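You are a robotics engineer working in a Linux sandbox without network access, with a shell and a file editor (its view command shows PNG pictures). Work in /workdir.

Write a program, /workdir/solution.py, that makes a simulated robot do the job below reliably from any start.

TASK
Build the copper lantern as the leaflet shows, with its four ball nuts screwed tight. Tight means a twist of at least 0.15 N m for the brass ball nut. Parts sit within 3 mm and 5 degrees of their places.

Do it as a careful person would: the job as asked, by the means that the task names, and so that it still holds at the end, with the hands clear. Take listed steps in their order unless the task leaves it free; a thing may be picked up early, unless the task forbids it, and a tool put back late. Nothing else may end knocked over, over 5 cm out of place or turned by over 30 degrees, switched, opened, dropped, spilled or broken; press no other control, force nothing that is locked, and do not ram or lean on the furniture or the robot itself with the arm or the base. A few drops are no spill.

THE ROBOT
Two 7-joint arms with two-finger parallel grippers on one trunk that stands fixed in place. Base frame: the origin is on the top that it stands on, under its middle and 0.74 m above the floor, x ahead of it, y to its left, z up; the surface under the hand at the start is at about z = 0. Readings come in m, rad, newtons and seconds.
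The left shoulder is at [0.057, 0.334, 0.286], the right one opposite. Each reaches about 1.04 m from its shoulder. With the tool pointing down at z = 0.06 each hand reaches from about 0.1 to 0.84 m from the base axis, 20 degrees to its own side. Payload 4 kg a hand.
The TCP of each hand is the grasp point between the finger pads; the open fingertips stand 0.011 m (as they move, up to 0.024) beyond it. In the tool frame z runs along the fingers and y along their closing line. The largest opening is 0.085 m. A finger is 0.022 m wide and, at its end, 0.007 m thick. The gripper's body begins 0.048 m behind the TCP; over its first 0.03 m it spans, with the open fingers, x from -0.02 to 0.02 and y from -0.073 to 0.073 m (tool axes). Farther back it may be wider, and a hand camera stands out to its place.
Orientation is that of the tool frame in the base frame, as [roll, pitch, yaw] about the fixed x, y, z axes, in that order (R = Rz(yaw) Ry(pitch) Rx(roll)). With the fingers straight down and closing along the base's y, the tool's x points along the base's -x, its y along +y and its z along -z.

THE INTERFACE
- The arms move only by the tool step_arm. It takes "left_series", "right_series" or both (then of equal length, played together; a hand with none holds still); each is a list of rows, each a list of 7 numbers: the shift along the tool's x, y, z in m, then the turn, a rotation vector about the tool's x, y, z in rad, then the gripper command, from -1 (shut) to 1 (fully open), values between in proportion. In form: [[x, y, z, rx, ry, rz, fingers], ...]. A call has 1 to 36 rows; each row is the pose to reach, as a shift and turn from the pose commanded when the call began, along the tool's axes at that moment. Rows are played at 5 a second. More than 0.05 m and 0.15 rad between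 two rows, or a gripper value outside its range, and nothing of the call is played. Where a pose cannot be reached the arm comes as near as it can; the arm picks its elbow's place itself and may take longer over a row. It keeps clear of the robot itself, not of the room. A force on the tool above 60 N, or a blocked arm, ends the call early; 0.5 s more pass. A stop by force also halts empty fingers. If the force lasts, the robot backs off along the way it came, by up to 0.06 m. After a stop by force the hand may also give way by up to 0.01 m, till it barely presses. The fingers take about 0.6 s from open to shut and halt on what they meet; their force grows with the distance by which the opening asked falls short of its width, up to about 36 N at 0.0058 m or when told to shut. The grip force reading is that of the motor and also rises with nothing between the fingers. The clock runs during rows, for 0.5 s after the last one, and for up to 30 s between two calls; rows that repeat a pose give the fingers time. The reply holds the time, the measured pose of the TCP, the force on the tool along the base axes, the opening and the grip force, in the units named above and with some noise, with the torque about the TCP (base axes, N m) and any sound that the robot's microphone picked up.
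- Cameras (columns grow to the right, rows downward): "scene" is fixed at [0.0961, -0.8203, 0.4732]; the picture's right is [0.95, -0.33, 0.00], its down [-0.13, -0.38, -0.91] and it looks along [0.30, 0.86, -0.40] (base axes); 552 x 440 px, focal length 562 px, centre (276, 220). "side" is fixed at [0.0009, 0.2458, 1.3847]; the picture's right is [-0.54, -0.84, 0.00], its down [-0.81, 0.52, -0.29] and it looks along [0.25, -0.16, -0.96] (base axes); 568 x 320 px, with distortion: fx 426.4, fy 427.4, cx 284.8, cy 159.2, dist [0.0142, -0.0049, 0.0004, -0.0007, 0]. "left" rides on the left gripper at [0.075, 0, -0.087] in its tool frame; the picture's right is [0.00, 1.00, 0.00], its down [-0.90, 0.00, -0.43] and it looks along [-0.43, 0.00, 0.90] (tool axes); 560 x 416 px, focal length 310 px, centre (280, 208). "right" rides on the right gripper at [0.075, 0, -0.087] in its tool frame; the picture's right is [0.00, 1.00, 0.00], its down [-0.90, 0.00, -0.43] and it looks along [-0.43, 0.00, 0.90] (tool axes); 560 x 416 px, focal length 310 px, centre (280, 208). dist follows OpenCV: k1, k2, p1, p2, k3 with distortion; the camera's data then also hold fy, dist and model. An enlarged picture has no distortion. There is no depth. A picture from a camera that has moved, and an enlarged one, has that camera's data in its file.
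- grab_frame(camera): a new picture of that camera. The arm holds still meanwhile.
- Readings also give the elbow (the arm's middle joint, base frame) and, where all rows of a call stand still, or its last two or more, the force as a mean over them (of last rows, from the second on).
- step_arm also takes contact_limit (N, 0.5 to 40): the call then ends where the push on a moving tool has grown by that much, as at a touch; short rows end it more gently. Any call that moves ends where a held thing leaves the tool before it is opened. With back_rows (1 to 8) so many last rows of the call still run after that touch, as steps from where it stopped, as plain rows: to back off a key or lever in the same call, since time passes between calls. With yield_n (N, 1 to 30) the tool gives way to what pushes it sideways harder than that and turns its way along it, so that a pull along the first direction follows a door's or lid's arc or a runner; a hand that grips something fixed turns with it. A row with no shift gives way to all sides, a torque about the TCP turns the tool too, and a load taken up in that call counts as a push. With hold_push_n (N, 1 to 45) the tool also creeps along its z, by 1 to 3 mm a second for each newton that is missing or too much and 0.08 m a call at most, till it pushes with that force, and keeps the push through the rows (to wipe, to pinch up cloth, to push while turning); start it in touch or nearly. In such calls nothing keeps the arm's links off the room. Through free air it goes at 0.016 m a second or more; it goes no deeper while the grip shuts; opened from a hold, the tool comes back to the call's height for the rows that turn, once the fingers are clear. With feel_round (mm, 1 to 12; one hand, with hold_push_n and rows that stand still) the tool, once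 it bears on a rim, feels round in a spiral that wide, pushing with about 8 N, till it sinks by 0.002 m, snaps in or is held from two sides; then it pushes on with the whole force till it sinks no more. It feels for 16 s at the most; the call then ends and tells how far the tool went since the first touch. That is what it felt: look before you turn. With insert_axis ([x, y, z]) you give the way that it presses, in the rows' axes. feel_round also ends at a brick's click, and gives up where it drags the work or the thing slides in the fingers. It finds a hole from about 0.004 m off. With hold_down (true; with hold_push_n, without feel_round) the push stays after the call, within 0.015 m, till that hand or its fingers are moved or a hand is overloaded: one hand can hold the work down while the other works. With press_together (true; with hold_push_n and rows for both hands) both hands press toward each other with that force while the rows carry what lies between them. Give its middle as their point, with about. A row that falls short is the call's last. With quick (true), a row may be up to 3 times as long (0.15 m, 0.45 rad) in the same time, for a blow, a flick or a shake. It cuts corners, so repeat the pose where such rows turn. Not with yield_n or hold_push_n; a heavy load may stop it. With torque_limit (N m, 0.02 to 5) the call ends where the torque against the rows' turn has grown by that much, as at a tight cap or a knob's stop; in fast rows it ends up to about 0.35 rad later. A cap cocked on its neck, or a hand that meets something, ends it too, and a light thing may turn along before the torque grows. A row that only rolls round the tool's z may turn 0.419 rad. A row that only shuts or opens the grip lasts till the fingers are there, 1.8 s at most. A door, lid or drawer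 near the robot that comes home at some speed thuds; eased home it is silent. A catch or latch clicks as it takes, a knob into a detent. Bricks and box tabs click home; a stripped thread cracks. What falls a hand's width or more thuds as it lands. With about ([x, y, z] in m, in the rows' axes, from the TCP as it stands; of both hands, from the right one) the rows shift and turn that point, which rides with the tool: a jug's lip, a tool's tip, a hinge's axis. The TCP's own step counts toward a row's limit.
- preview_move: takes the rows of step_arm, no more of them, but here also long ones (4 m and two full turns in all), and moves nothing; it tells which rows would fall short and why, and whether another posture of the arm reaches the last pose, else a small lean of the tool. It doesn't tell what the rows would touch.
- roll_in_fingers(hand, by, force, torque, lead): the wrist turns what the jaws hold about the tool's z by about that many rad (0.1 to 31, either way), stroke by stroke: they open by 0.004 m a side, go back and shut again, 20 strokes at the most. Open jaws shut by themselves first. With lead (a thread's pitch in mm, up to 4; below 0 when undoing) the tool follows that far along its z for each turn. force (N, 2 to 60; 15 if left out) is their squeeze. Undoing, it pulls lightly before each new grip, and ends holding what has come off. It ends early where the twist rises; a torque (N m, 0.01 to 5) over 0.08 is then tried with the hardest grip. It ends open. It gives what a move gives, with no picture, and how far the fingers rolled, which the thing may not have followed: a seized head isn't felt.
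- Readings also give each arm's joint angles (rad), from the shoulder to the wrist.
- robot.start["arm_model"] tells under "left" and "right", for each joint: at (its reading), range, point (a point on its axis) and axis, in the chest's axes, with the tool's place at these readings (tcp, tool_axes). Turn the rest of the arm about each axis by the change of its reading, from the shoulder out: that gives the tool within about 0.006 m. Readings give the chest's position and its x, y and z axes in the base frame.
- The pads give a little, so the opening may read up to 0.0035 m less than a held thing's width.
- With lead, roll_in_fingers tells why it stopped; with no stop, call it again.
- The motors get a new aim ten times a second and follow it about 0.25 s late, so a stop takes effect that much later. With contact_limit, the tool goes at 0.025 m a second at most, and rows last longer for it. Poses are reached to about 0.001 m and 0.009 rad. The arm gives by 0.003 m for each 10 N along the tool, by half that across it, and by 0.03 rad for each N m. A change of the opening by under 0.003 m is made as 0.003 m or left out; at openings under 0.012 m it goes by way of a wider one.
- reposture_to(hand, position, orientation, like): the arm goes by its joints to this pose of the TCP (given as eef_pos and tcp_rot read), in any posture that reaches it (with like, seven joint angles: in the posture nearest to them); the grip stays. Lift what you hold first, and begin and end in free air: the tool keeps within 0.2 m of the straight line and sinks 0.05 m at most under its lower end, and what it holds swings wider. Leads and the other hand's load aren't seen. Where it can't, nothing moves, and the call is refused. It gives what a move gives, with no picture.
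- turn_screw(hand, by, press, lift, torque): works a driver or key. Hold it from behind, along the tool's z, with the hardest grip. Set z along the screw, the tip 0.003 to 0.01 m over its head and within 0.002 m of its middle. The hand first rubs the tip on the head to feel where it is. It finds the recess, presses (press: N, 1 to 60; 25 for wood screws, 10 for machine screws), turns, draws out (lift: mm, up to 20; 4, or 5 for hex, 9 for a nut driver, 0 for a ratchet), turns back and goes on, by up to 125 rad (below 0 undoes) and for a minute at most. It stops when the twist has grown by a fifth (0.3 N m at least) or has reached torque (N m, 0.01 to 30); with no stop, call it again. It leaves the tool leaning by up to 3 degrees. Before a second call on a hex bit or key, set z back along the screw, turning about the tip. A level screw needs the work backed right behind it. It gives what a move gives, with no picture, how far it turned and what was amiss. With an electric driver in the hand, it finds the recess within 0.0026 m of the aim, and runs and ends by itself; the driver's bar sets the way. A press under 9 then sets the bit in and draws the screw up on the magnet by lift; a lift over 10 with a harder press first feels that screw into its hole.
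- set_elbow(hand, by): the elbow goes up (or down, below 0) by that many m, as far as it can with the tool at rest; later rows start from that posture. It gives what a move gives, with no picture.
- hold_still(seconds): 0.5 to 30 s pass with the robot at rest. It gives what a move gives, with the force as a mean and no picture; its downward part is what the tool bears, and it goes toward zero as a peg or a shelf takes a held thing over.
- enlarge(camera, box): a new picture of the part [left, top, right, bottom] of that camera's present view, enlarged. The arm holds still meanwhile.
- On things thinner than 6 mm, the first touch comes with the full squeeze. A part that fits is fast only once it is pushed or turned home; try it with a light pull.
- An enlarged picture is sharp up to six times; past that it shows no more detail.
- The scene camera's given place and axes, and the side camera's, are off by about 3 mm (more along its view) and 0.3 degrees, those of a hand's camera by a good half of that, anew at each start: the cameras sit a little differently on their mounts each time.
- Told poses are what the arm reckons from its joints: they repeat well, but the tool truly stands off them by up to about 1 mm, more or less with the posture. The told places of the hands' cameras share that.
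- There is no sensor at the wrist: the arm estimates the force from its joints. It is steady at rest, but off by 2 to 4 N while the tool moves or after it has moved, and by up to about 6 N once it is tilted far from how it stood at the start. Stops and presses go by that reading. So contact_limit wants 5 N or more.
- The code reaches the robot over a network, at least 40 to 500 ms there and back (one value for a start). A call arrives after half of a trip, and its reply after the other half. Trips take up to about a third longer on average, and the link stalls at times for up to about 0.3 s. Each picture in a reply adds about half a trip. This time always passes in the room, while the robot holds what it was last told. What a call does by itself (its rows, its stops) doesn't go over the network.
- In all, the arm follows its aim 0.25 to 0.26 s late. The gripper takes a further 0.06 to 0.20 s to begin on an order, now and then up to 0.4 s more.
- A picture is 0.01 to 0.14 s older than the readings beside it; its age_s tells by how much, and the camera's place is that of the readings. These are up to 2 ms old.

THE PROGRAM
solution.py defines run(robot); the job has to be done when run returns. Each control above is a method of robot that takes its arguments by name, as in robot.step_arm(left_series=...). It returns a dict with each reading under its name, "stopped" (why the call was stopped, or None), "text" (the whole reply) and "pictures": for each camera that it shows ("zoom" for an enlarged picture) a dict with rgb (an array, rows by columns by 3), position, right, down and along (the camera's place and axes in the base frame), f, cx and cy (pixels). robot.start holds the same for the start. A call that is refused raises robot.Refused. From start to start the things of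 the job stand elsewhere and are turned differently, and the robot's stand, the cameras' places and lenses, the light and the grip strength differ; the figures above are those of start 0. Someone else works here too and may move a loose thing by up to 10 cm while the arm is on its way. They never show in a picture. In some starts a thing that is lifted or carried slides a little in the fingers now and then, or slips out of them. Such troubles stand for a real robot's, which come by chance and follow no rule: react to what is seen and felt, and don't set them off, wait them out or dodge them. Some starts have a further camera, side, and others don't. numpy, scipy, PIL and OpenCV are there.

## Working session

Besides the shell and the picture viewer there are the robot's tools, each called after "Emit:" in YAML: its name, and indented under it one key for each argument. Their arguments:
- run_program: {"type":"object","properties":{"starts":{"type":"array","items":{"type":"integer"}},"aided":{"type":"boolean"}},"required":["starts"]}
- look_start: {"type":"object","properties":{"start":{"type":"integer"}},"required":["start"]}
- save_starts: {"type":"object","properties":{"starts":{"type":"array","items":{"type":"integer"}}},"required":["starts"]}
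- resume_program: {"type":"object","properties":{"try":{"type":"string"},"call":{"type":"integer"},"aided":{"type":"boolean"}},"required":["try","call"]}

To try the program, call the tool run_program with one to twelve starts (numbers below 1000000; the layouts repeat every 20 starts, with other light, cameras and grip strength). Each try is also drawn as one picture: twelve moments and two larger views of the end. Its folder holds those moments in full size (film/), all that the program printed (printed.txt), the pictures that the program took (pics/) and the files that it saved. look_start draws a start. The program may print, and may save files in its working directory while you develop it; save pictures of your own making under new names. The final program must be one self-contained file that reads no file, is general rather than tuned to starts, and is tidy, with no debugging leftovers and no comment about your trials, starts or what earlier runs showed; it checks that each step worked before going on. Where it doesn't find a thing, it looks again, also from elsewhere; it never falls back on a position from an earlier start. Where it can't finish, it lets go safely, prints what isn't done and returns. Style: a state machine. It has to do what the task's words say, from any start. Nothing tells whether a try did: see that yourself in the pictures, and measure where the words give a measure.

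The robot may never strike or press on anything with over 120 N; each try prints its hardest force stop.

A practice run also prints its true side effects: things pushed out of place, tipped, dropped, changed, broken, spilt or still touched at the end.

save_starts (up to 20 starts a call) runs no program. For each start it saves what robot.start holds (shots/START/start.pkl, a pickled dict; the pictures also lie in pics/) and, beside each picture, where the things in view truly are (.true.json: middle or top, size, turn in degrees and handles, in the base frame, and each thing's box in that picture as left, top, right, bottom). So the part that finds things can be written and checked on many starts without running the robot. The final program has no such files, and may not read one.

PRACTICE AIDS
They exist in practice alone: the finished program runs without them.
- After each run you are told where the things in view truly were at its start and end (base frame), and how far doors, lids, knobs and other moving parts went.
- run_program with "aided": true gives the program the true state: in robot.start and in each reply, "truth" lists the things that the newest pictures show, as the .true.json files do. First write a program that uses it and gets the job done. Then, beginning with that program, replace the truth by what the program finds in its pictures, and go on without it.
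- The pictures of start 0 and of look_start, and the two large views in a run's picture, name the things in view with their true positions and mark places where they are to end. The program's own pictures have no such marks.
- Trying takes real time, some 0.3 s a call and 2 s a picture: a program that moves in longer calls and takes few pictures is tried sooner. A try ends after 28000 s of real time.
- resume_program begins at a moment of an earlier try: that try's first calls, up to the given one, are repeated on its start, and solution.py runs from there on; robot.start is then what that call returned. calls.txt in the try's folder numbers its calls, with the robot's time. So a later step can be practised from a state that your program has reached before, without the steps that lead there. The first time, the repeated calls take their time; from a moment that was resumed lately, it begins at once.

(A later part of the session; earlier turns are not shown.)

Emit:
run_program:
  starts: [108,109,110,111,112,113,114,115,116,117,118,119]
  aided: true

```text
start 108: the program ran to its end; ended at 1508 s after 631 calls; force stops 0; side effects: none; picture: runs/025_start108/film.png
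truly, at the start (base frame, m): lantern base middle [0.3, -0.071, 0.073], turned -68.0 degrees; copper candle holder middle [0.47, -0.137, 0.018], turned 72.0 degrees; white tea light middle [0.359, -0.462, 0.01], turned 170.0 degrees; copper post middle [0.291, 0.304, 0.06], turned -88.0 degrees; amber pane middle [0.329, -0.222, 0.061], turned 2.0 degrees; copper post middle [0.293, 0.252, 0.06], turned -88.0 degrees; amber pane middle [0.331, -0.269, 0.061], turned 2.0 degrees; copper post middle [0.294, 0.2, 0.06], turned -88.0 degrees; amber pane middle [0.333, -0.317, 0.061], turned 2.0 degrees; copper post middle [0.296, 0.148, 0.06], turned -88.0 degrees; amber pane middle [0.335, -0.365, 0.061], turned 2.0 degrees; walnut top frame middle [0.471, 0.215, 0.017], turned -73.0 degrees; copper pyramid roof middle [0.492, -0.298, 0.037], turned 119.0 degrees; brass ball nut middle [0.257, 0.372, 0.012], turned -160.0 degrees; brass ball nut middle [0.291, 0.076, 0.012], turned 155.0 degrees; brass ball nut middle [0.223, 0.267, 0.022], turned 62.0 degrees
truly, at the end (base frame, m): lantern base middle [0.3, -0.071, 0.073], turned -68.0 degrees; copper candle holder middle [0.3, -0.071, 0.038], turned 28.0 degrees; white tea light middle [0.3, -0.07, 0.057], turned 178.0 degrees; copper post middle [0.368, -0.099, 0.076], turned -83.0 degrees; amber pane middle [0.348, -0.051, 0.069], turned -68.0 degrees; copper post middle [0.233, -0.042, 0.076], turned -82.0 degrees; amber pane middle [0.252, -0.091, 0.069], turned -68.0 degrees; copper post middle [0.272, -0.139, 0.076], turned -83.0 degrees; amber pane middle [0.32, -0.119, 0.069], turned 22.0 degrees; copper post middle [0.329, -0.003, 0.076], turned -83.0 degrees; amber pane middle [0.28, -0.023, 0.069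], turned 22.0 degrees; walnut top frame middle [0.3, -0.071, 0.131], turned -67.0 degrees; copper pyramid roof middle [0.3, -0.07, 0.166], turned 112.0 degrees; brass ball nut middle [0.232, -0.043, 0.154], turned -148.0 degrees; brass ball nut middle [0.368, -0.1, 0.154], turned 58.0 degrees; brass ball nut middle [0.328, -0.003, 0.154], turned 12.0 degrees
LIFT: left arm: stopped in row 9 (left hand): the held thing left the tool; the commanded pose is now the measured one
GRASP: the ball nut is not where it was
The lantern is built.

start 109: the program ran to its end; ended at 988 s after 474 calls; force stops 0; side effects: none; picture: runs/025_start109/film.png
truly, at the start (base frame, m): lantern base middle [0.354, -0.042, 0.073], turned -89.0 degrees; copper candle holder middle [0.497, 0.015, 0.018], turned 28.0 degrees; white tea light middle [0.473, -0.329, 0.01], turned -145.0 degrees; copper post middle [0.352, 0.273, 0.06], turned -90.0 degrees; amber pane middle [0.339, -0.173, 0.061], turned 9.0 degrees; copper post middle [0.352, 0.221, 0.06], turned -90.0 degrees; amber pane middle [0.347, -0.22, 0.061], turned 9.0 degrees; copper post middle [0.352, 0.169, 0.06], turned -90.0 degrees; amber pane middle [0.354, -0.267, 0.061], turned 9.0 degrees; copper post middle [0.352, 0.117, 0.06], turned -90.0 degrees; amber pane middle [0.362, -0.314, 0.061], turned 9.0 degrees; walnut top frame middle [0.468, 0.193, 0.017], turned -84.0 degrees; copper pyramid roof middle [0.567, -0.344, 0.037], turned -111.0 degrees; brass ball nut middle [0.21, 0.079, 0.012], turned 65.0 degrees; brass ball nut middle [0.106, 0.172, 0.012], turned 20.0 degrees; brass ball nut middle [0.211, -0.026, 0.012], turned 30.0 degrees
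truly, at the end (base frame, m): lantern base middle [0.354, -0.042, 0.073], turned -89.0 degrees; copper candle holder middle [0.355, -0.042, 0.038], turned 15.0 degrees; white tea light middle [0.355, -0.042, 0.057], turned -144.0 degrees; copper post middle [0.301, 0.008, 0.076], turned -77.0 degrees; amber pane middle [0.353, 0.01, 0.069], turned 1.0 degrees; copper post middle [0.404, 0.01, 0.076], turned -89.0 degrees; amber pane middle [0.302, -0.044, 0.069], turned 91.0 degrees; copper post middle [0.303, -0.096, 0.076], turned -89.0 degrees; amber pane middle [0.406, -0.042, 0.069], turned 91.0 degrees; copper post middle [0.407, -0.093, 0.076], turned -89.0 degrees; amber pane middle [0.355, -0.095, 0.069], turned 1.0 degrees; walnut top frame middle [0.354, -0.043, 0.131], turned -89.0 degrees; copper pyramid roof middle [0.355, -0.043, 0.166], turned -89.0 degrees; brass ball nut middle [0.405, 0.011, 0.154], turned 7.0 degrees; brass ball nut middle [0.407, -0.093, 0.154], turned -38.0 degrees; brass ball nut middle [0.301, 0.009, 0.154], turned 49.0 degrees
LIFT: the post has slid by 24 mm
The lantern is built.

start 110: the program ran to its end; ended at 1625 s after 675 calls; force stops 0; side effects: none; picture: runs/025_start110/film.png
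truly, at the start (base frame, m): lantern base middle [0.275, -0.012, 0.073], turned 167.0 degrees; copper candle holder middle [0.511, -0.265, 0.018], turned 1.0 degrees; white tea light middle [0.405, -0.107, 0.01], turned -109.0 degrees; copper post middle [0.307, 0.27, 0.06], turned -91.0 degrees; amber pane middle [0.194, -0.179, 0.061], turned 29.0 degrees; copper post middle [0.306, 0.218, 0.06], turned -91.0 degrees; amber pane middle [0.218, -0.22, 0.061], turned 29.0 degrees; copper post middle [0.306, 0.166, 0.06], turned -91.0 degrees; amber pane middle [0.241, -0.262, 0.061], turned 29.0 degrees; copper post middle [0.305, 0.114, 0.06], turned -91.0 degrees; amber pane middle [0.265, -0.304, 0.061], turned 29.0 degrees; walnut top frame middle [0.421, 0.225, 0.017], turned -87.0 degrees; copper pyramid roof middle [0.43, 0.009, 0.037], turned -150.0 degrees; brass ball nut middle [0.397, 0.347, 0.012], turned -91.0 degrees; brass ball nut middle [0.087, 0.227, 0.012], turned 56.0 degrees; brass ball nut middle [0.116, 0.146, 0.012], turned -62.0 degrees
truly, at the end (base frame, m): lantern base middle [0.275, -0.012, 0.073], turned 167.0 degrees; copper candle holder middle [0.276, -0.011, 0.038], turned 3.0 degrees; white tea light middle [0.275, -0.011, 0.057], turned -107.0 degrees; copper post middle [0.315, -0.074, 0.076], turned -88.0 degrees; amber pane middle [0.264, -0.062, 0.069], turned -13.0 degrees; copper post middle [0.213, -0.051, 0.076], turned -87.0 degrees; amber pane middle [0.286, 0.039, 0.069], turned -13.0 degrees; copper post middle [0.236, 0.05, 0.076], turned -88.0 degrees; amber pane middle [0.326, -0.023, 0.069], turned 77.0 degrees; copper post middle [0.337, 0.028, 0.076], turned -88.0 degrees; amber pane middle [0.225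, 0.0, 0.069], turned 77.0 degrees; walnut top frame middle [0.276, -0.011, 0.131], turned -103.0 degrees; copper pyramid roof middle [0.276, -0.011, 0.166], turned 167.0 degrees; brass ball nut middle [0.314, -0.074, 0.154], turned 154.0 degrees; brass ball nut middle [0.337, 0.028, 0.154], turned 111.0 degrees; brass ball nut middle [0.213, -0.051, 0.154], turned -119.0 degrees
LIFT: right arm: stopped in row 12 (right hand): the held thing left the tool; the commanded pose is now the measured one
GRASP: the ball nut is not where it was
The lantern is built.

start 111: the program ran to its end; ended at 1029 s after 471 calls; force stops 0; side effects: none; picture: runs/025_start111/film.png
truly, at the start (base frame, m): lantern base middle [0.197, 0.046, 0.073], turned 128.0 degrees; copper candle holder middle [0.274, -0.139, 0.018], turned -112.0 degrees; white tea light middle [0.318, -0.247, 0.01], turned 103.0 degrees; copper post middle [0.351, 0.398, 0.06], turned -94.0 degrees; amber pane middle [0.469, -0.01, 0.061], turned -3.0 degrees; copper post middle [0.347, 0.346, 0.06], turned -94.0 degrees; amber pane middle [0.467, -0.058, 0.061], turned -3.0 degrees; copper post middle [0.343, 0.294, 0.06], turned -94.0 degrees; amber pane middle [0.464, -0.106, 0.061], turned -3.0 degrees; copper post middle [0.339, 0.242, 0.06], turned -94.0 degrees; amber pane middle [0.462, -0.153, 0.061], turned -3.0 degrees; walnut top frame middle [0.471, 0.267, 0.017], turned -93.0 degrees; copper pyramid roof middle [0.448, -0.347, 0.037], turned -102.0 degrees; brass ball nut middle [0.589, 0.338, 0.012], turned 17.0 degrees; brass ball nut middle [0.19, 0.461, 0.012], turned -153.0 degrees; brass ball nut middle [0.38, 0.125, 0.012], turned -5.0 degrees
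truly, at the end (base frame, m): lantern base middle [0.197, 0.046, 0.073], turned 128.0 degrees; copper candle holder middle [0.197, 0.046, 0.038], turned -120.0 degrees; white tea light middle [0.197, 0.046, 0.057], turned 96.0 degrees; copper post middle [0.206, 0.12, 0.076], turned -97.0 degrees; amber pane middle [0.166, 0.088, 0.069], turned 38.0 degrees; copper post middle [0.188, -0.026, 0.076], turned -96.0 degrees; amber pane middle [0.229, 0.006, 0.069], turned 38.0 degrees; copper post middle [0.27, 0.038, 0.076], turned -97.0 degrees; amber pane middle [0.238, 0.078, 0.069], turned -52.0 degrees; copper post middle [0.125, 0.055, 0.076], turned -97.0 degrees; amber pane middle [0.156, 0.015, 0.069], turned -52.0 degrees; walnut top frame middle [0.197, 0.047, 0.131], turned -52.0 degrees; copper pyramid roof middle [0.197, 0.047, 0.166], turned -142.0 degrees; brass ball nut middle [0.27, 0.037, 0.154], turned -166.0 degrees; brass ball nut middle [0.207, 0.119, 0.154], turned 67.0 degrees; brass ball nut middle [0.188, -0.027, 0.154], turned -68.0 degrees
The lantern is built.

start 112: the program ran to its end; ended at 1173 s after 554 calls; force stops 0; side effects: none; picture: runs/025_start112/film.png
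truly, at the start (base frame, m): lantern base middle [0.382, -0.125, 0.073], turned -39.0 degrees; copper candle holder middle [0.276, -0.534, 0.018], turned -95.0 degrees; white tea light middle [0.154, -0.225, 0.01], turned 69.0 degrees; copper post middle [0.352, 0.173, 0.06], turned -90.0 degrees; amber pane middle [0.333, -0.272, 0.061], turned 4.0 degrees; copper post middle [0.352, 0.121, 0.06], turned -90.0 degrees; amber pane middle [0.336, -0.319, 0.061], turned 4.0 degrees; copper post middle [0.352, 0.069, 0.06], turned -90.0 degrees; amber pane middle [0.339, -0.367, 0.061], turned 4.0 degrees; copper post middle [0.352, 0.017, 0.06], turned -90.0 degrees; amber pane middle [0.342, -0.415, 0.061], turned 4.0 degrees; walnut top frame middle [0.469, 0.062, 0.017], turned -82.0 degrees; copper pyramid roof middle [0.482, -0.336, 0.037], turned -82.0 degrees; brass ball nut middle [0.19, 0.066, 0.012], turned -121.0 degrees; brass ball nut middle [0.232, -0.227, 0.012], turned 158.0 degrees; brass ball nut middle [0.172, -0.125, 0.012], turned 150.0 degrees
truly, at the end (base frame, m): lantern base middle [0.382, -0.125, 0.073], turned -40.0 degrees; copper candle holder middle [0.382, -0.126, 0.038], turned -89.0 degrees; white tea light middle [0.383, -0.126, 0.057], turned 75.0 degrees; copper post middle [0.455, -0.119, 0.076], turned -84.0 degrees; amber pane middle [0.342, -0.092, 0.069], turned 50.0 degrees; copper post middle [0.389, -0.198, 0.076], turned -90.0 degrees; amber pane middle [0.422, -0.159, 0.069], turned 50.0 degrees; copper post middle [0.309, -0.132, 0.076], turned -100.0 degrees; amber pane middle [0.415, -0.085, 0.069], turned -40.0 degrees; copper post middle [0.376, -0.052, 0.076], turned -79.0 degrees; amber pane middle [0.349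, -0.165, 0.069], turned -40.0 degrees; walnut top frame middle [0.382, -0.126, 0.131], turned -40.0 degrees; copper pyramid roof middle [0.382, -0.126, 0.166], turned -129.0 degrees; brass ball nut middle [0.309, -0.132, 0.154], turned -173.0 degrees; brass ball nut middle [0.375, -0.052, 0.154], turned 107.0 degrees; brass ball nut middle [0.455, -0.118, 0.154], turned 23.0 degrees
LIFT: the post has slid by 29 mm
LIFT: the post has slid by 24 mm
LIFT: the post has slid by 33 mm
LIFT: right arm: stopped in row 9 (right hand): the held thing left the tool; the commanded pose is now the measured one
The lantern is built.

start 113: the program ran to its end; ended at 1423 s after 620 calls; force stops 0; side effects: none; picture: runs/025_start113/film.png
truly, at the start (base frame, m): lantern base middle [0.354, 0.052, 0.073], turned -178.0 degrees; copper candle holder middle [0.124, -0.182, 0.018], turned 101.0 degrees; white tea light middle [0.294, -0.391, 0.01], turned 128.0 degrees; copper post middle [0.305, 0.326, 0.06], turned -93.0 degrees; amber pane middle [0.383, -0.09, 0.061], turned -21.0 degrees; copper post middle [0.302, 0.274, 0.06], turned -93.0 degrees; amber pane middle [0.366, -0.135, 0.061], turned -21.0 degrees; copper post middle [0.299, 0.222, 0.06], turned -93.0 degrees; amber pane middle [0.349, -0.18, 0.061], turned -21.0 degrees; copper post middle [0.296, 0.17, 0.06], turned -93.0 degrees; amber pane middle [0.332, -0.225, 0.061], turned -21.0 degrees; walnut top frame middle [0.447, 0.213, 0.017], turned -88.0 degrees; copper pyramid roof middle [0.559, -0.322, 0.037], turned 29.0 degrees; brass ball nut middle [0.426, 0.42, 0.012], turned -138.0 degrees; brass ball nut middle [0.122, 0.266, 0.012], turned 129.0 degrees; brass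 ball nut middle [0.089, -0.043, 0.012], turned -70.0 degrees
truly, at the end (base frame, m): lantern base middle [0.354, 0.052, 0.073], turned -178.0 degrees; copper candle holder middle [0.354, 0.052, 0.038], turned 98.0 degrees; white tea light middle [0.354, 0.053, 0.057], turned 131.0 degrees; copper post middle [0.304, 0.0, 0.076], turned -87.0 degrees; amber pane middle [0.353, 0.104, 0.069], turned 2.0 degrees; copper post middle [0.408, 0.002, 0.076], turned -88.0 degrees; amber pane middle [0.302, 0.051, 0.069], turned -88.0 degrees; copper post middle [0.404, 0.106, 0.076], turned -88.0 degrees; amber pane middle [0.406, 0.054, 0.069], turned -89.0 degrees; copper post middle [0.301, 0.103, 0.076], turned -88.0 degrees; amber pane middle [0.356, 0.0, 0.069], turned 2.0 degrees; walnut top frame middle [0.354, 0.053, 0.131], turned -88.0 degrees; copper pyramid roof middle [0.354, 0.053, 0.166], turned 2.0 degrees; brass ball nut middle [0.408, 0.002, 0.154], turned 122.0 degrees; brass ball nut middle [0.405, 0.106, 0.154], turned -131.0 degrees; brass ball nut middle [0.301, 0.103, 0.154], turned 55.0 degrees
GRASP: the candle holder is not where it was
LIFT: right arm: stopped in row 6 (right hand): the held thing left the tool; the commanded pose is now the measured one
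CHOOSE: no ball nut was found
The lantern is built.

start 114: the program ran to its end; ended at 1230 s after 538 calls; force stops 0; side effects: none; picture: runs/025_start114/film.png
truly, at the start (base frame, m): lantern base middle [0.195, -0.168, 0.073], turned -78.0 degrees; copper candle holder middle [0.014, -0.209, 0.018], turned -90.0 degrees; white tea light middle [0.099, -0.456, 0.01], turned 131.0 degrees; copper post middle [0.256, 0.167, 0.06], turned -93.0 degrees; amber pane middle [0.232, -0.296, 0.061], turned 2.0 degrees; copper post middle [0.253, 0.115, 0.06], turned -93.0 degrees; amber pane middle [0.233, -0.344, 0.061], turned 2.0 degrees; copper post middle [0.251, 0.064, 0.06], turned -93.0 degrees; amber pane middle [0.235, -0.392, 0.061], turned 2.0 degrees; copper post middle [0.248, 0.012, 0.06], turned -93.0 degrees; amber pane middle [0.237, -0.44, 0.061], turned 2.0 degrees; walnut top frame middle [0.363, 0.055, 0.017], turned -91.0 degrees; copper pyramid roof middle [0.351, -0.252, 0.037], turned 176.0 degrees; brass ball nut middle [0.123, 0.16, 0.012], turned 22.0 degrees; brass ball nut middle [0.353, -0.103, 0.012], turned -168.0 degrees; brass ball nut middle [0.203, 0.019, 0.022], turned 35.0 degrees
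truly, at the end (base frame, m): lantern base middle [0.195, -0.168, 0.073], turned -78.0 degrees; copper candle holder middle [0.196, -0.168, 0.038], turned -122.0 degrees; copper post middle [0.257, -0.208, 0.076], turned -92.0 degrees; amber pane middle [0.206, -0.219, 0.069], turned 12.0 degrees; copper post middle [0.156, -0.23, 0.076], turned -46.0 degrees; amber pane middle [0.145, -0.18, 0.069], turned 102.0 degrees; copper post middle [0.133, -0.129, 0.076], turned -92.0 degrees; amber pane middle [0.246, -0.158, 0.069], turned 102.0 degrees; copper post middle [0.235, -0.106, 0.076], turned -92.0 degrees; amber pane middle [0.185, -0.117, 0.069], turned 12.0 degrees; walnut top frame middle [0.196, -0.168, 0.131], turned -78.0 degrees; copper pyramid roof middle [0.196, -0.168, 0.166], turned -168.0 degrees; brass ball nut middle [0.257, -0.208, 0.154], turned -43.0 degrees; brass ball nut middle [0.134, -0.129, 0.154], turned 131.0 degrees; brass ball nut middle [0.156, -0.23, 0.154], turned -24.0 degrees; brass ball nut middle [0.235, -0.106, 0.154], turned -50.0 degrees
LIFT: the tea light has slid by 4 mm
LIFT: left arm: stopped in row 9 (left hand): the held thing left the tool; the commanded pose is now the measured one
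The lantern is built.

start 115: the program ran to its end; ended at 964 s after 452 calls; force stops 0; side effects: none; picture: runs/025_start115/film.png
truly, at the start (base frame, m): lantern base middle [0.243, -0.079, 0.073], turned -87.0 degrees; copper candle holder middle [0.503, -0.256, 0.018], turned 54.0 degrees; white tea light middle [0.593, -0.332, 0.01], turned 161.0 degrees; copper post middle [0.352, 0.273, 0.06], turned -90.0 degrees; amber pane middle [0.296, -0.242, 0.061], turned 11.0 degrees; copper post middle [0.352, 0.221, 0.06], turned -90.0 degrees; amber pane middle [0.305, -0.289, 0.061], turned 11.0 degrees; copper post middle [0.352, 0.169, 0.06], turned -90.0 degrees; amber pane middle [0.314, -0.336, 0.061], turned 11.0 degrees; copper post middle [0.352, 0.117, 0.06], turned -90.0 degrees; amber pane middle [0.323, -0.383, 0.061], turned 11.0 degrees; walnut top frame middle [0.494, 0.137, 0.017], turned -96.0 degrees; copper pyramid roof middle [0.492, -0.141, 0.037], turned 171.0 degrees; brass ball nut middle [0.13, 0.105, 0.012], turned -70.0 degrees; brass ball nut middle [0.186, 0.26, 0.012], turned -40.0 degrees; brass ball nut middle [0.417, 0.299, 0.012], turned 45.0 degrees
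truly, at the end (base frame, m): lantern base middle [0.244, -0.079, 0.073], turned -87.0 degrees; copper candle holder middle [0.244, -0.079, 0.038], turned 58.0 degrees; white tea light middle [0.244, -0.079, 0.057], turned 164.0 degrees; copper post middle [0.195, -0.134, 0.076], turned -87.0 degrees; amber pane middle [0.192, -0.082, 0.069], turned 94.0 degrees; copper post middle [0.188, -0.03, 0.076], turned -87.0 degrees; amber pane middle [0.296, -0.076, 0.069], turned 93.0 degrees; copper post middle [0.292, -0.024, 0.076], turned -87.0 degrees; amber pane middle [0.247, -0.131, 0.069], turned 4.0 degrees; copper post middle [0.298, -0.129, 0.076], turned -87.0 degrees; amber pane middle [0.24, -0.028, 0.069], turned 4.0 degrees; walnut top frame middle [0.243, -0.08, 0.131], turned -87.0 degrees; copper pyramid roof middle [0.243, -0.08, 0.166], turned -177.0 degrees; brass ball nut middle [0.299, -0.128, 0.154], turned -125.0 degrees; brass ball nut middle [0.189, -0.031, 0.154], turned -95.0 degrees; brass ball nut middle [0.292, -0.024, 0.154], turned -39.0 degrees
The lantern is built.

start 116: the program ran to its end; ended at 1057 s after 500 calls; force stops 0; side effects: none; picture: runs/025_start116/film.png
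truly, at the start (base frame, m): lantern base middle [0.335, -0.028, 0.073], turned 133.0 degrees; copper candle holder middle [0.535, -0.38, 0.018], turned -153.0 degrees; white tea light middle [0.33, -0.433, 0.01], turned -90.0 degrees; copper post middle [0.337, 0.283, 0.06], turned -88.0 degrees; amber pane middle [0.28, -0.209, 0.061], turned 15.0 degrees; copper post middle [0.339, 0.231, 0.06], turned -88.0 degrees; amber pane middle [0.292, -0.255, 0.061], turned 15.0 degrees; copper post middle [0.34, 0.179, 0.06], turned -88.0 degrees; amber pane middle [0.304, -0.301, 0.061], turned 15.0 degrees; copper post middle [0.342, 0.127, 0.06], turned -88.0 degrees; amber pane middle [0.317, -0.347, 0.061], turned 15.0 degrees; walnut top frame middle [0.468, 0.157, 0.017], turned -87.0 degrees; copper pyramid roof middle [0.495, -0.215, 0.037], turned 48.0 degrees; brass ball nut middle [0.527, 0.261, 0.012], turned 49.0 degrees; brass ball nut middle [0.277, 0.159, 0.022], turned 75.0 degrees; brass ball nut middle [0.507, -0.055, 0.012], turned -113.0 degrees
truly, at the end (base frame, m): lantern base middle [0.335, -0.028, 0.073], turned 133.0 degrees; copper candle holder middle [0.335, -0.028, 0.038], turned -155.0 degrees; white tea light middle [0.336, -0.029, 0.057], turned -92.0 degrees; copper post middle [0.408, -0.03, 0.076], turned -92.0 degrees; amber pane middle [0.37, -0.066, 0.069], turned 43.0 degrees; copper post middle [0.332, -0.101, 0.076], turned -91.0 degrees; amber pane middle [0.297, -0.064, 0.069], turned -47.0 degrees; copper post middle [0.338, 0.045, 0.076], turned -92.0 degrees; amber pane middle [0.373, 0.007, 0.069], turned -47.0 degrees; copper post middle [0.261, -0.025, 0.076], turned -91.0 degrees; amber pane middle [0.299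, 0.01, 0.069], turned 43.0 degrees; walnut top frame middle [0.335, -0.027, 0.131], turned -47.0 degrees; copper pyramid roof middle [0.335, -0.027, 0.166], turned 43.0 degrees; brass ball nut middle [0.261, -0.025, 0.154], turned 7.0 degrees; brass ball nut middle [0.332, -0.101, 0.154], turned 19.0 degrees; brass ball nut middle [0.337, 0.046, 0.154], turned -173.0 degrees
CHECK: the pane sits 2 mm off its place
LIFT: right arm: stopped in row 9 (right hand): the held thing left the tool; the commanded pose is now the measured one
The lantern is built.

start 117: the program ran to its end; ended at 1005 s after 470 calls; force stops 0; side effects: none; picture: runs/025_start117/film.png
truly, at the start (base frame, m): lantern base middle [0.286, -0.023, 0.073], turned -34.0 degrees; copper candle holder middle [0.511, -0.362, 0.018], turned -76.0 degrees; white tea light middle [0.424, -0.379, 0.01], turned -95.0 degrees; copper post middle [0.257, 0.277, 0.06], turned -93.0 degrees; amber pane middle [0.292, -0.214, 0.061], turned 8.0 degrees; copper post middle [0.255, 0.225, 0.06], turned -93.0 degrees; amber pane middle [0.298, -0.262, 0.061], turned 8.0 degrees; copper post middle [0.252, 0.173, 0.06], turned -93.0 degrees; amber pane middle [0.305, -0.309, 0.061], turned 8.0 degrees; copper post middle [0.25, 0.122, 0.06], turned -93.0 degrees; amber pane middle [0.311, -0.357, 0.061], turned 8.0 degrees; walnut top frame middle [0.484, 0.173, 0.017], turned -87.0 degrees; copper pyramid roof middle [0.501, -0.182, 0.037], turned 21.0 degrees; brass ball nut middle [0.373, 0.183, 0.012], turned 140.0 degrees; brass ball nut middle [0.463, 0.308, 0.012], turned 169.0 degrees; brass ball nut middle [0.475, -0.05, 0.012], turned -77.0 degrees
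truly, at the end (base frame, m): lantern base middle [0.286, -0.023, 0.073], turned -34.0 degrees; copper candle holder middle [0.286, -0.023, 0.038], turned -80.0 degrees; white tea light middle [0.287, -0.023, 0.057], turned -84.0 degrees; copper post middle [0.359, -0.009, 0.076], turned -94.0 degrees; amber pane middle [0.329, -0.052, 0.069], turned 56.0 degrees; copper post middle [0.3, -0.095, 0.076], turned -95.0 degrees; amber pane middle [0.243, 0.007, 0.069], turned 56.0 degrees; copper post middle [0.214, -0.036, 0.076], turned -94.0 degrees; amber pane middle [0.257, -0.066, 0.069], turned -34.0 degrees; copper post middle [0.273, 0.05, 0.076], turned -94.0 degrees; amber pane middle [0.316, 0.02, 0.069], turned -34.0 degrees; walnut top frame middle [0.286, -0.023, 0.131], turned -124.0 degrees; copper pyramid roof middle [0.287, -0.023, 0.166], turned 56.0 degrees; brass ball nut middle [0.358, -0.009, 0.154], turned 33.0 degrees; brass ball nut middle [0.214, -0.036, 0.154], turned 47.0 degrees; brass ball nut middle [0.299, -0.095, 0.154], turned -139.0 degrees
CHECK: the pane sits 2 mm off its place
The lantern is built.

start 118: the program ran to its end; ended at 1138 s after 503 calls; force stops 0; side effects: none; picture: runs/025_start118/film.png
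truly, at the start (base frame, m): lantern base middle [0.398, -0.018, 0.073], turned 170.0 degrees; copper candle holder middle [0.48, -0.148, 0.018], turned -179.0 degrees; white tea light middle [0.578, -0.368, 0.01], turned -148.0 degrees; copper post middle [0.352, 0.273, 0.06], turned -90.0 degrees; amber pane middle [0.342, -0.247, 0.061], turned 20.0 degrees; copper post middle [0.352, 0.221, 0.06], turned -90.0 degrees; amber pane middle [0.358, -0.292, 0.061], turned 20.0 degrees; copper post middle [0.352, 0.169, 0.06], turned -90.0 degrees; amber pane middle [0.374, -0.337, 0.061], turned 20.0 degrees; copper post middle [0.352, 0.117, 0.06], turned -90.0 degrees; amber pane middle [0.391, -0.382, 0.061], turned 20.0 degrees; walnut top frame middle [0.47, 0.159, 0.017], turned -96.0 degrees; copper pyramid roof middle [0.196, -0.149, 0.037], turned -102.0 degrees; brass ball nut middle [0.1, 0.155, 0.012], turned -26.0 degrees; brass ball nut middle [0.237, 0.339, 0.012], turned 156.0 degrees; brass ball nut middle [0.134, 0.051, 0.012], turned -6.0 degrees
truly, at the end (base frame, m): lantern base middle [0.398, -0.018, 0.073], turned 170.0 degrees; copper candle holder middle [0.398, -0.018, 0.038], turned -173.0 degrees; white tea light middle [0.398, -0.018, 0.057], turned -143.0 degrees; copper post middle [0.355, 0.043, 0.076], turned -85.0 degrees; amber pane middle [0.39, -0.069, 0.069], turned -10.0 degrees; copper post middle [0.44, -0.078, 0.076], turned -84.0 degrees; amber pane middle [0.449, -0.027, 0.069], turned 81.0 degrees; copper post middle [0.458, 0.025, 0.076], turned -85.0 degrees; amber pane middle [0.347, -0.009, 0.069], turned 80.0 degrees; copper post middle [0.338, -0.061, 0.076], turned -84.0 degrees; amber pane middle [0.406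, 0.033, 0.069], turned -10.0 degrees; walnut top frame middle [0.398, -0.018, 0.131], turned -100.0 degrees; copper pyramid roof middle [0.398, -0.018, 0.166], turned -100.0 degrees; brass ball nut middle [0.355, 0.042, 0.154], turned -80.0 degrees; brass ball nut middle [0.458, 0.024, 0.154], turned -63.0 degrees; brass ball nut middle [0.338, -0.06, 0.154], turned -75.0 degrees
GRASP: the ball nut is not where it was
The lantern is built.

start 119: the program ran to its end; ended at 995 s after 460 calls; force stops 0; side effects: none; picture: runs/025_start119/film.png
truly, at the start (base frame, m): lantern base middle [0.325, 0.094, 0.073], turned -90.0 degrees; copper candle holder middle [0.461, -0.187, 0.018], turned 80.0 degrees; white tea light middle [0.217, -0.276, 0.01], turned 179.0 degrees; copper post middle [0.356, 0.365, 0.06], turned -92.0 degrees; amber pane middle [0.275, -0.056, 0.061], turned -27.0 degrees; copper post middle [0.353, 0.313, 0.06], turned -92.0 degrees; amber pane middle [0.253, -0.098, 0.061], turned -27.0 degrees; copper post middle [0.351, 0.261, 0.06], turned -92.0 degrees; amber pane middle [0.231, -0.141, 0.061], turned -27.0 degrees; copper post middle [0.349, 0.209, 0.06], turned -92.0 degrees; amber pane middle [0.209, -0.183, 0.061], turned -27.0 degrees; walnut top frame middle [0.466, 0.247, 0.017], turned -89.0 degrees; copper pyramid roof middle [0.512, -0.308, 0.037], turned 102.0 degrees; brass ball nut middle [0.15, 0.225, 0.012], turned 72.0 degrees; brass ball nut middle [0.43, 0.438, 0.012], turned -13.0 degrees; brass ball nut middle [0.433, 0.039, 0.012], turned -165.0 degrees
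truly, at the end (base frame, m): lantern base middle [0.326, 0.094, 0.073], turned -90.0 degrees; copper candle holder middle [0.326, 0.094, 0.038], turned 80.0 degrees; white tea light middle [0.326, 0.093, 0.057], turned 179.0 degrees; copper post middle [0.378, 0.146, 0.076], turned -90.0 degrees; amber pane middle [0.378, 0.094, 0.069], turned -90.0 degrees; copper post middle [0.274, 0.146, 0.076], turned -90.0 degrees; amber pane middle [0.274, 0.094, 0.069], turned -90.0 degrees; copper post middle [0.378, 0.042, 0.076], turned -90.0 degrees; amber pane middle [0.326, 0.146, 0.069], turned 0.0 degrees; copper post middle [0.274, 0.042, 0.076], turned -90.0 degrees; amber pane middle [0.326, 0.042, 0.069], turned 0.0 degrees; walnut top frame middle [0.326, 0.094, 0.131], turned -90.0 degrees; copper pyramid roof middle [0.327, 0.094, 0.166], turned 90.0 degrees; brass ball nut middle [0.377, 0.042, 0.154], turned 60.0 degrees; brass ball nut middle [0.378, 0.146, 0.154], turned -101.0 degrees; brass ball nut middle [0.274, 0.146, 0.154], turned 153.0 degrees
The lantern is built.
```

```bash
cd /workdir/w; for r in 108 110 112 113 114 116 117; do echo == $r; grep -E 'examined|TAKE_UP|>>|REFUSED|APPROACH|PEAK' ../runs/025_start$r/log.txt | grep -B1 -E 'examined|TAKE_UP|>>|REFUSED|PEAK' | grep -v '^--' | cut -c1-125 | head -30; done; cat fallen.py; cat st.py | head -30
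```

```text
== 108
#43 t=97 APPROACH candle holder left cost 0.2 lean 0  [ 469.93 -136.37   -0.18]
>> LIFT: left arm: stopped in row 9 (left hand): the held thing left the tool; the commanded pose is now the measured one
  examined candle holder [ 519.8  -128.69   -0.1 ] share 0.77/793 [ 519.39 -129.38   21.34] 78.0
#84 t=226 TAKE_UP
  examined candle holder [460.22 383.09  -0.17] share 0.86/836 [460.62 383.52  21.41] 77.0
#132 t=368 TAKE_UP
  examined candle holder [473.08  44.37   0.04] share 0.92/524 [472.98  44.43  18.03] 0.0
#542 t=1283 APPROACH ball nut left cost 6.8 lean -10 staging [256.92 371.64   0.27]
>> GRASP: the ball nut is not where it was
  examined ball nut [350.26 359.16   0.3 ] share 0.90/608 [350.36 358.92  11.85] 0.0
#607 t=1460 APPROACH roof right cost 0.0 lean 0  [ 492.44 -297.65    0.35]
>> The lantern is built.
PEAK 382 MB
== 110
#424 t=912 APPROACH ball nut right cost 0.4 lean 0  [ 440. -320.    0.]
>> LIFT: right arm: stopped in row 12 (right hand): the held thing left the tool; the commanded pose is now the measured one
  examined ball nut [ 530.88 -434.68   -0.24] share 0.85/543 [ 530.13 -433.76   11.17] 148.0
#464 t=1016 TAKE_UP
  examined ball nut [ 441.21 -325.22   -0.12] share 0.76/570 [ 441.45 -321.51   12.71] 90.0
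#510 t=1162 TAKE_UP
  #520 REFUSED reposture_to it found no way there; nothing moved
  examined ball nut [218.03 376.2    0.17] share 0.87/609 [217.86 376.12  11.88] 0.0
#589 t=1406 APPROACH ball nut right cost 0.4 lean 0  [ 440. -320.    0.]
>> GRASP: the ball nut is not where it was
  examined ball nut [ 359.01 -377.05    0.1 ] share 0.88/608 [ 358.99 -377.42   11.68] 0.0
#653 t=1577 APPROACH roof left cost 0.0 lean 0  [430.11   9.11   0.52]
>> The lantern is built.
PEAK 358 MB
== 112
#97 t=228 APPROACH post left cost 0.8 lean 0  [351.55  16.31   9.25]
>> LIFT: the post has slid by 29 mm
#141 t=320 APPROACH post left cost 0.8 lean 0  [351.76  68.31   9.25]
>> LIFT: the post has slid by 24 mm
#211 t=460 APPROACH post right cost 0.8 lean 0  [351.73 120.45   9.35]
>> LIFT: the post has slid by 33 mm
#489 t=1007 APPROACH roof right cost 0.0 lean 0  [ 481.69 -335.62    0.46]
>> LIFT: right arm: stopped in row 9 (right hand): the held thing left the tool; the commanded pose is now the measured one
  examined roof [ 474.15 -349.57    0.29] share 0.95/1014 [ 473.92 -350.3    37.11] 0.0
#530 t=1106 APPROACH roof right cost 0.0 lean 0  [ 473.91 -350.3     0.61]
>> The lantern is built.
PEAK 403 MB
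== 113
#43 t=100 APPROACH candle holder left cost 0.2 lean 0  [ 123.47 -183.49   -0.16]
>> GRASP: the candle holder is not where it was
#398 t=882 APPROACH ball nut right cost 6.5 lean -20 staging [120.14 266.44   0.72]
>> LIFT: right arm: stopped in row 6 (right hand): the held thing left the tool; the commanded pose is now the measured one
#497 t=1128 APPROACH ball nut left cost 0.4 lean 0  [ 180. -120.    0.]
>> CHOOSE: no ball nut was found
  examined ball nut [121.8  266.38  -0.5 ] share 0.77/622 [122.48 267.48  12.87] 1.0
#597 t=1373 APPROACH roof right cost 0.0 lean 0  [ 560.94 -322.48   -0.37]
>> The lantern is built.
PEAK 349 MB
== 114
#99 t=267 APPROACH tea light left cost 1.3 lean 0  [480. 320.   0.]
>> LIFT: the tea light has slid by 4 mm
#249 t=585 APPROACH pane left cost 1.8 lean 0  [ 231.98 -295.71    5.79]
>> LIFT: left arm: stopped in row 9 (left hand): the held thing left the tool; the commanded pose is now the measured one
#514 t=1180 APPROACH roof right cost 0.0 lean 0  [ 351.43 -251.75    0.23]
>> The lantern is built.
PEAK 360 MB
== 116
#272 t=562 APPROACH pane right cost 0.1 lean 0  [ 292.64 -255.55    5.48]
>> CHECK: the pane sits 2 mm off its place
#406 t=835 APPROACH ball nut right cost 1.8 lean 0  [275.9  159.74  10.16]
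>> LIFT: right arm: stopped in row 9 (right hand): the held thing left the tool; the commanded pose is now the measured one
  examined ball nut [281.43 152.94  10.42] share 0.93/608 [281.41 153.48  21.69] 0.0
#477 t=1011 APPROACH roof right cost 0.0 lean 0  [ 494.4  -214.97   -0.12]
>> The lantern is built.
PEAK 354 MB
== 117
#253 t=548 APPROACH pane left cost 1.3 lean 0  [ 291.89 -215.61    5.74]
>> CHECK: the pane sits 2 mm off its place
#445 t=953 APPROACH roof right cost 0.0 lean 0  [ 501.05 -183.57    0.4 ]
>> The lantern is built.
PEAK 347 MB
import pickle,sys,numpy as np,re
for run in sys.argv[1:]:
    f=open('/workdir/runs/%s/rec.pkl'%run,'rb'); seen=set(); print('==',run)
    try:
        while True:
            k,name,r=pickle.load(f)
            if r.get('stopped') and 'left the tool' in r['stopped']: print(k,name,r['stopped'][:70],[ (s,r[s+'_eef_pos'],r[s+'_grip_width']) for s in ('left','right')], [l for l in r['text'].split('\n') if 'sound' in l or 'heard' in l])
            for t in (r.get('truth') or []) if r.get('pictures') else []:
                if t.get('tilt',0)>6:
                    key=(t['name'],tuple(np.round(t['centre'],2)))
                    if key not in seen: seen.add(key); print(k,{a:b for a,b in t.items() if a not in('box',)})
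    except EOFError: pass
"""margins from the logs of a batch"""
import sys,re,glob,numpy as np,collections
S=collections.defaultdict(list); T=collections.defaultdict(list); O=collections.defaultdict(list); C=[]
for f in sorted(sum((glob.glob('/workdir/runs/%s*/log.txt'%a) for a in sys.argv[1:]),[])):
    run=f.split('/')[-2]; st=part=None; k=0
    for l in open(f):
        m=re.match(r'#(\d+) t=\d+ (\w+) ?(.*)',l)
        if m:
            st=m[2]; n=m[1]; k=0
            if st=='APPROACH':
                q=re.match(r'(.*) (left|right) cost (\S+) lean (\S+) (staging)?',m[3]); part=q[1]
                if float(q[3])>4 or q[5] or abs(float(q[4]))>0: C.append('%s #%s %s'%(run,n,m[3]))
            continue
        m=re.match(r'\s+#(\d+) (fit|locate) (.*) ([\d.]+)/(\d+) d \[(.*?)\] \[(.*?)\]',l)
        if m and st!='SURVEY': S[st,part,k,m[3]].append((float(m[4]),int(m[5]),np.array(m[6].split(),float),run,m[1])); k+=1
        m=re.match(r'\s+touched (\w+) at (\S+)',l)
        if m: T[part].append((float(m[2]),run,n))
        m=re.match(r'\s+off \[(.*)\] (\S+)',l)
        if m: O[part].append((np.linalg.norm(np.array(m[1].split(),float)),float(m[2]),run,n))
for key,v in sorted(S.items(),key=lambda kv:(kv[0][1],kv[0][0],kv[0][2])):
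    if key[0]=='CHECK' and key[2]>1 or key[0]=='ALIGN' and key[2]==1: continue
    v.sort(key=lambda x:x[0]); d=np.array([x[2] for x in v]); print(*key,'n',len(v),'min',' '.join('%.2f/%d(%s#%s)'%(x[0],x[1],x[3][9:],x[4]) for x in v[:2]),'med %.2f'%np.median([x[0] for x in v]),'maxd',np.abs(d).max(0).round(1))
for p,v in T.items(): v.sort(); print('touch',p,v[0],'med',v[len(v)//2][0],v[-1])
for p,v in O.items(): v.sort(); print('off',p,'med %.1f'%v[len(v)//2][0],['%.1f t%.1f %s#%s'%(x[0],x[1],x[2][9:],x[3]) for x in v[-3:]])
print(*C,sep='\n')
```

```bash
cd /workdir; ls; cat w/mk.sh; wc -l src/*; diff -r src src_024 && echo same
```

```text
pics
runs
shots
solution.py
src
src_020
src_022
src_023
src_024
start0
w
#!/bin/bash
# mk.sh [final | run call [extra.py]]
cd /workdir
if [ "$1" = final ]; then cat src/[a-z]_*.py | grep -v '^ *_log(' > solution.py
else cat src/[a-z]_*.py w/harness.py > solution.py
  [ -n "$2" ] && echo "_RESUME=('$1',$2)" >> solution.py
  [ -n "$3" ] && cat $3 >> solution.py
fi
python3 -m py_compile solution.py && rm -rf __pycache__
   98 src/a_geometry.py
  240 src/b_models.py
  374 src/c_vision.py
  256 src/d_arm.py
  515 src/e_world.py
  534 src/f_machine.py
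 2017 total
same
```

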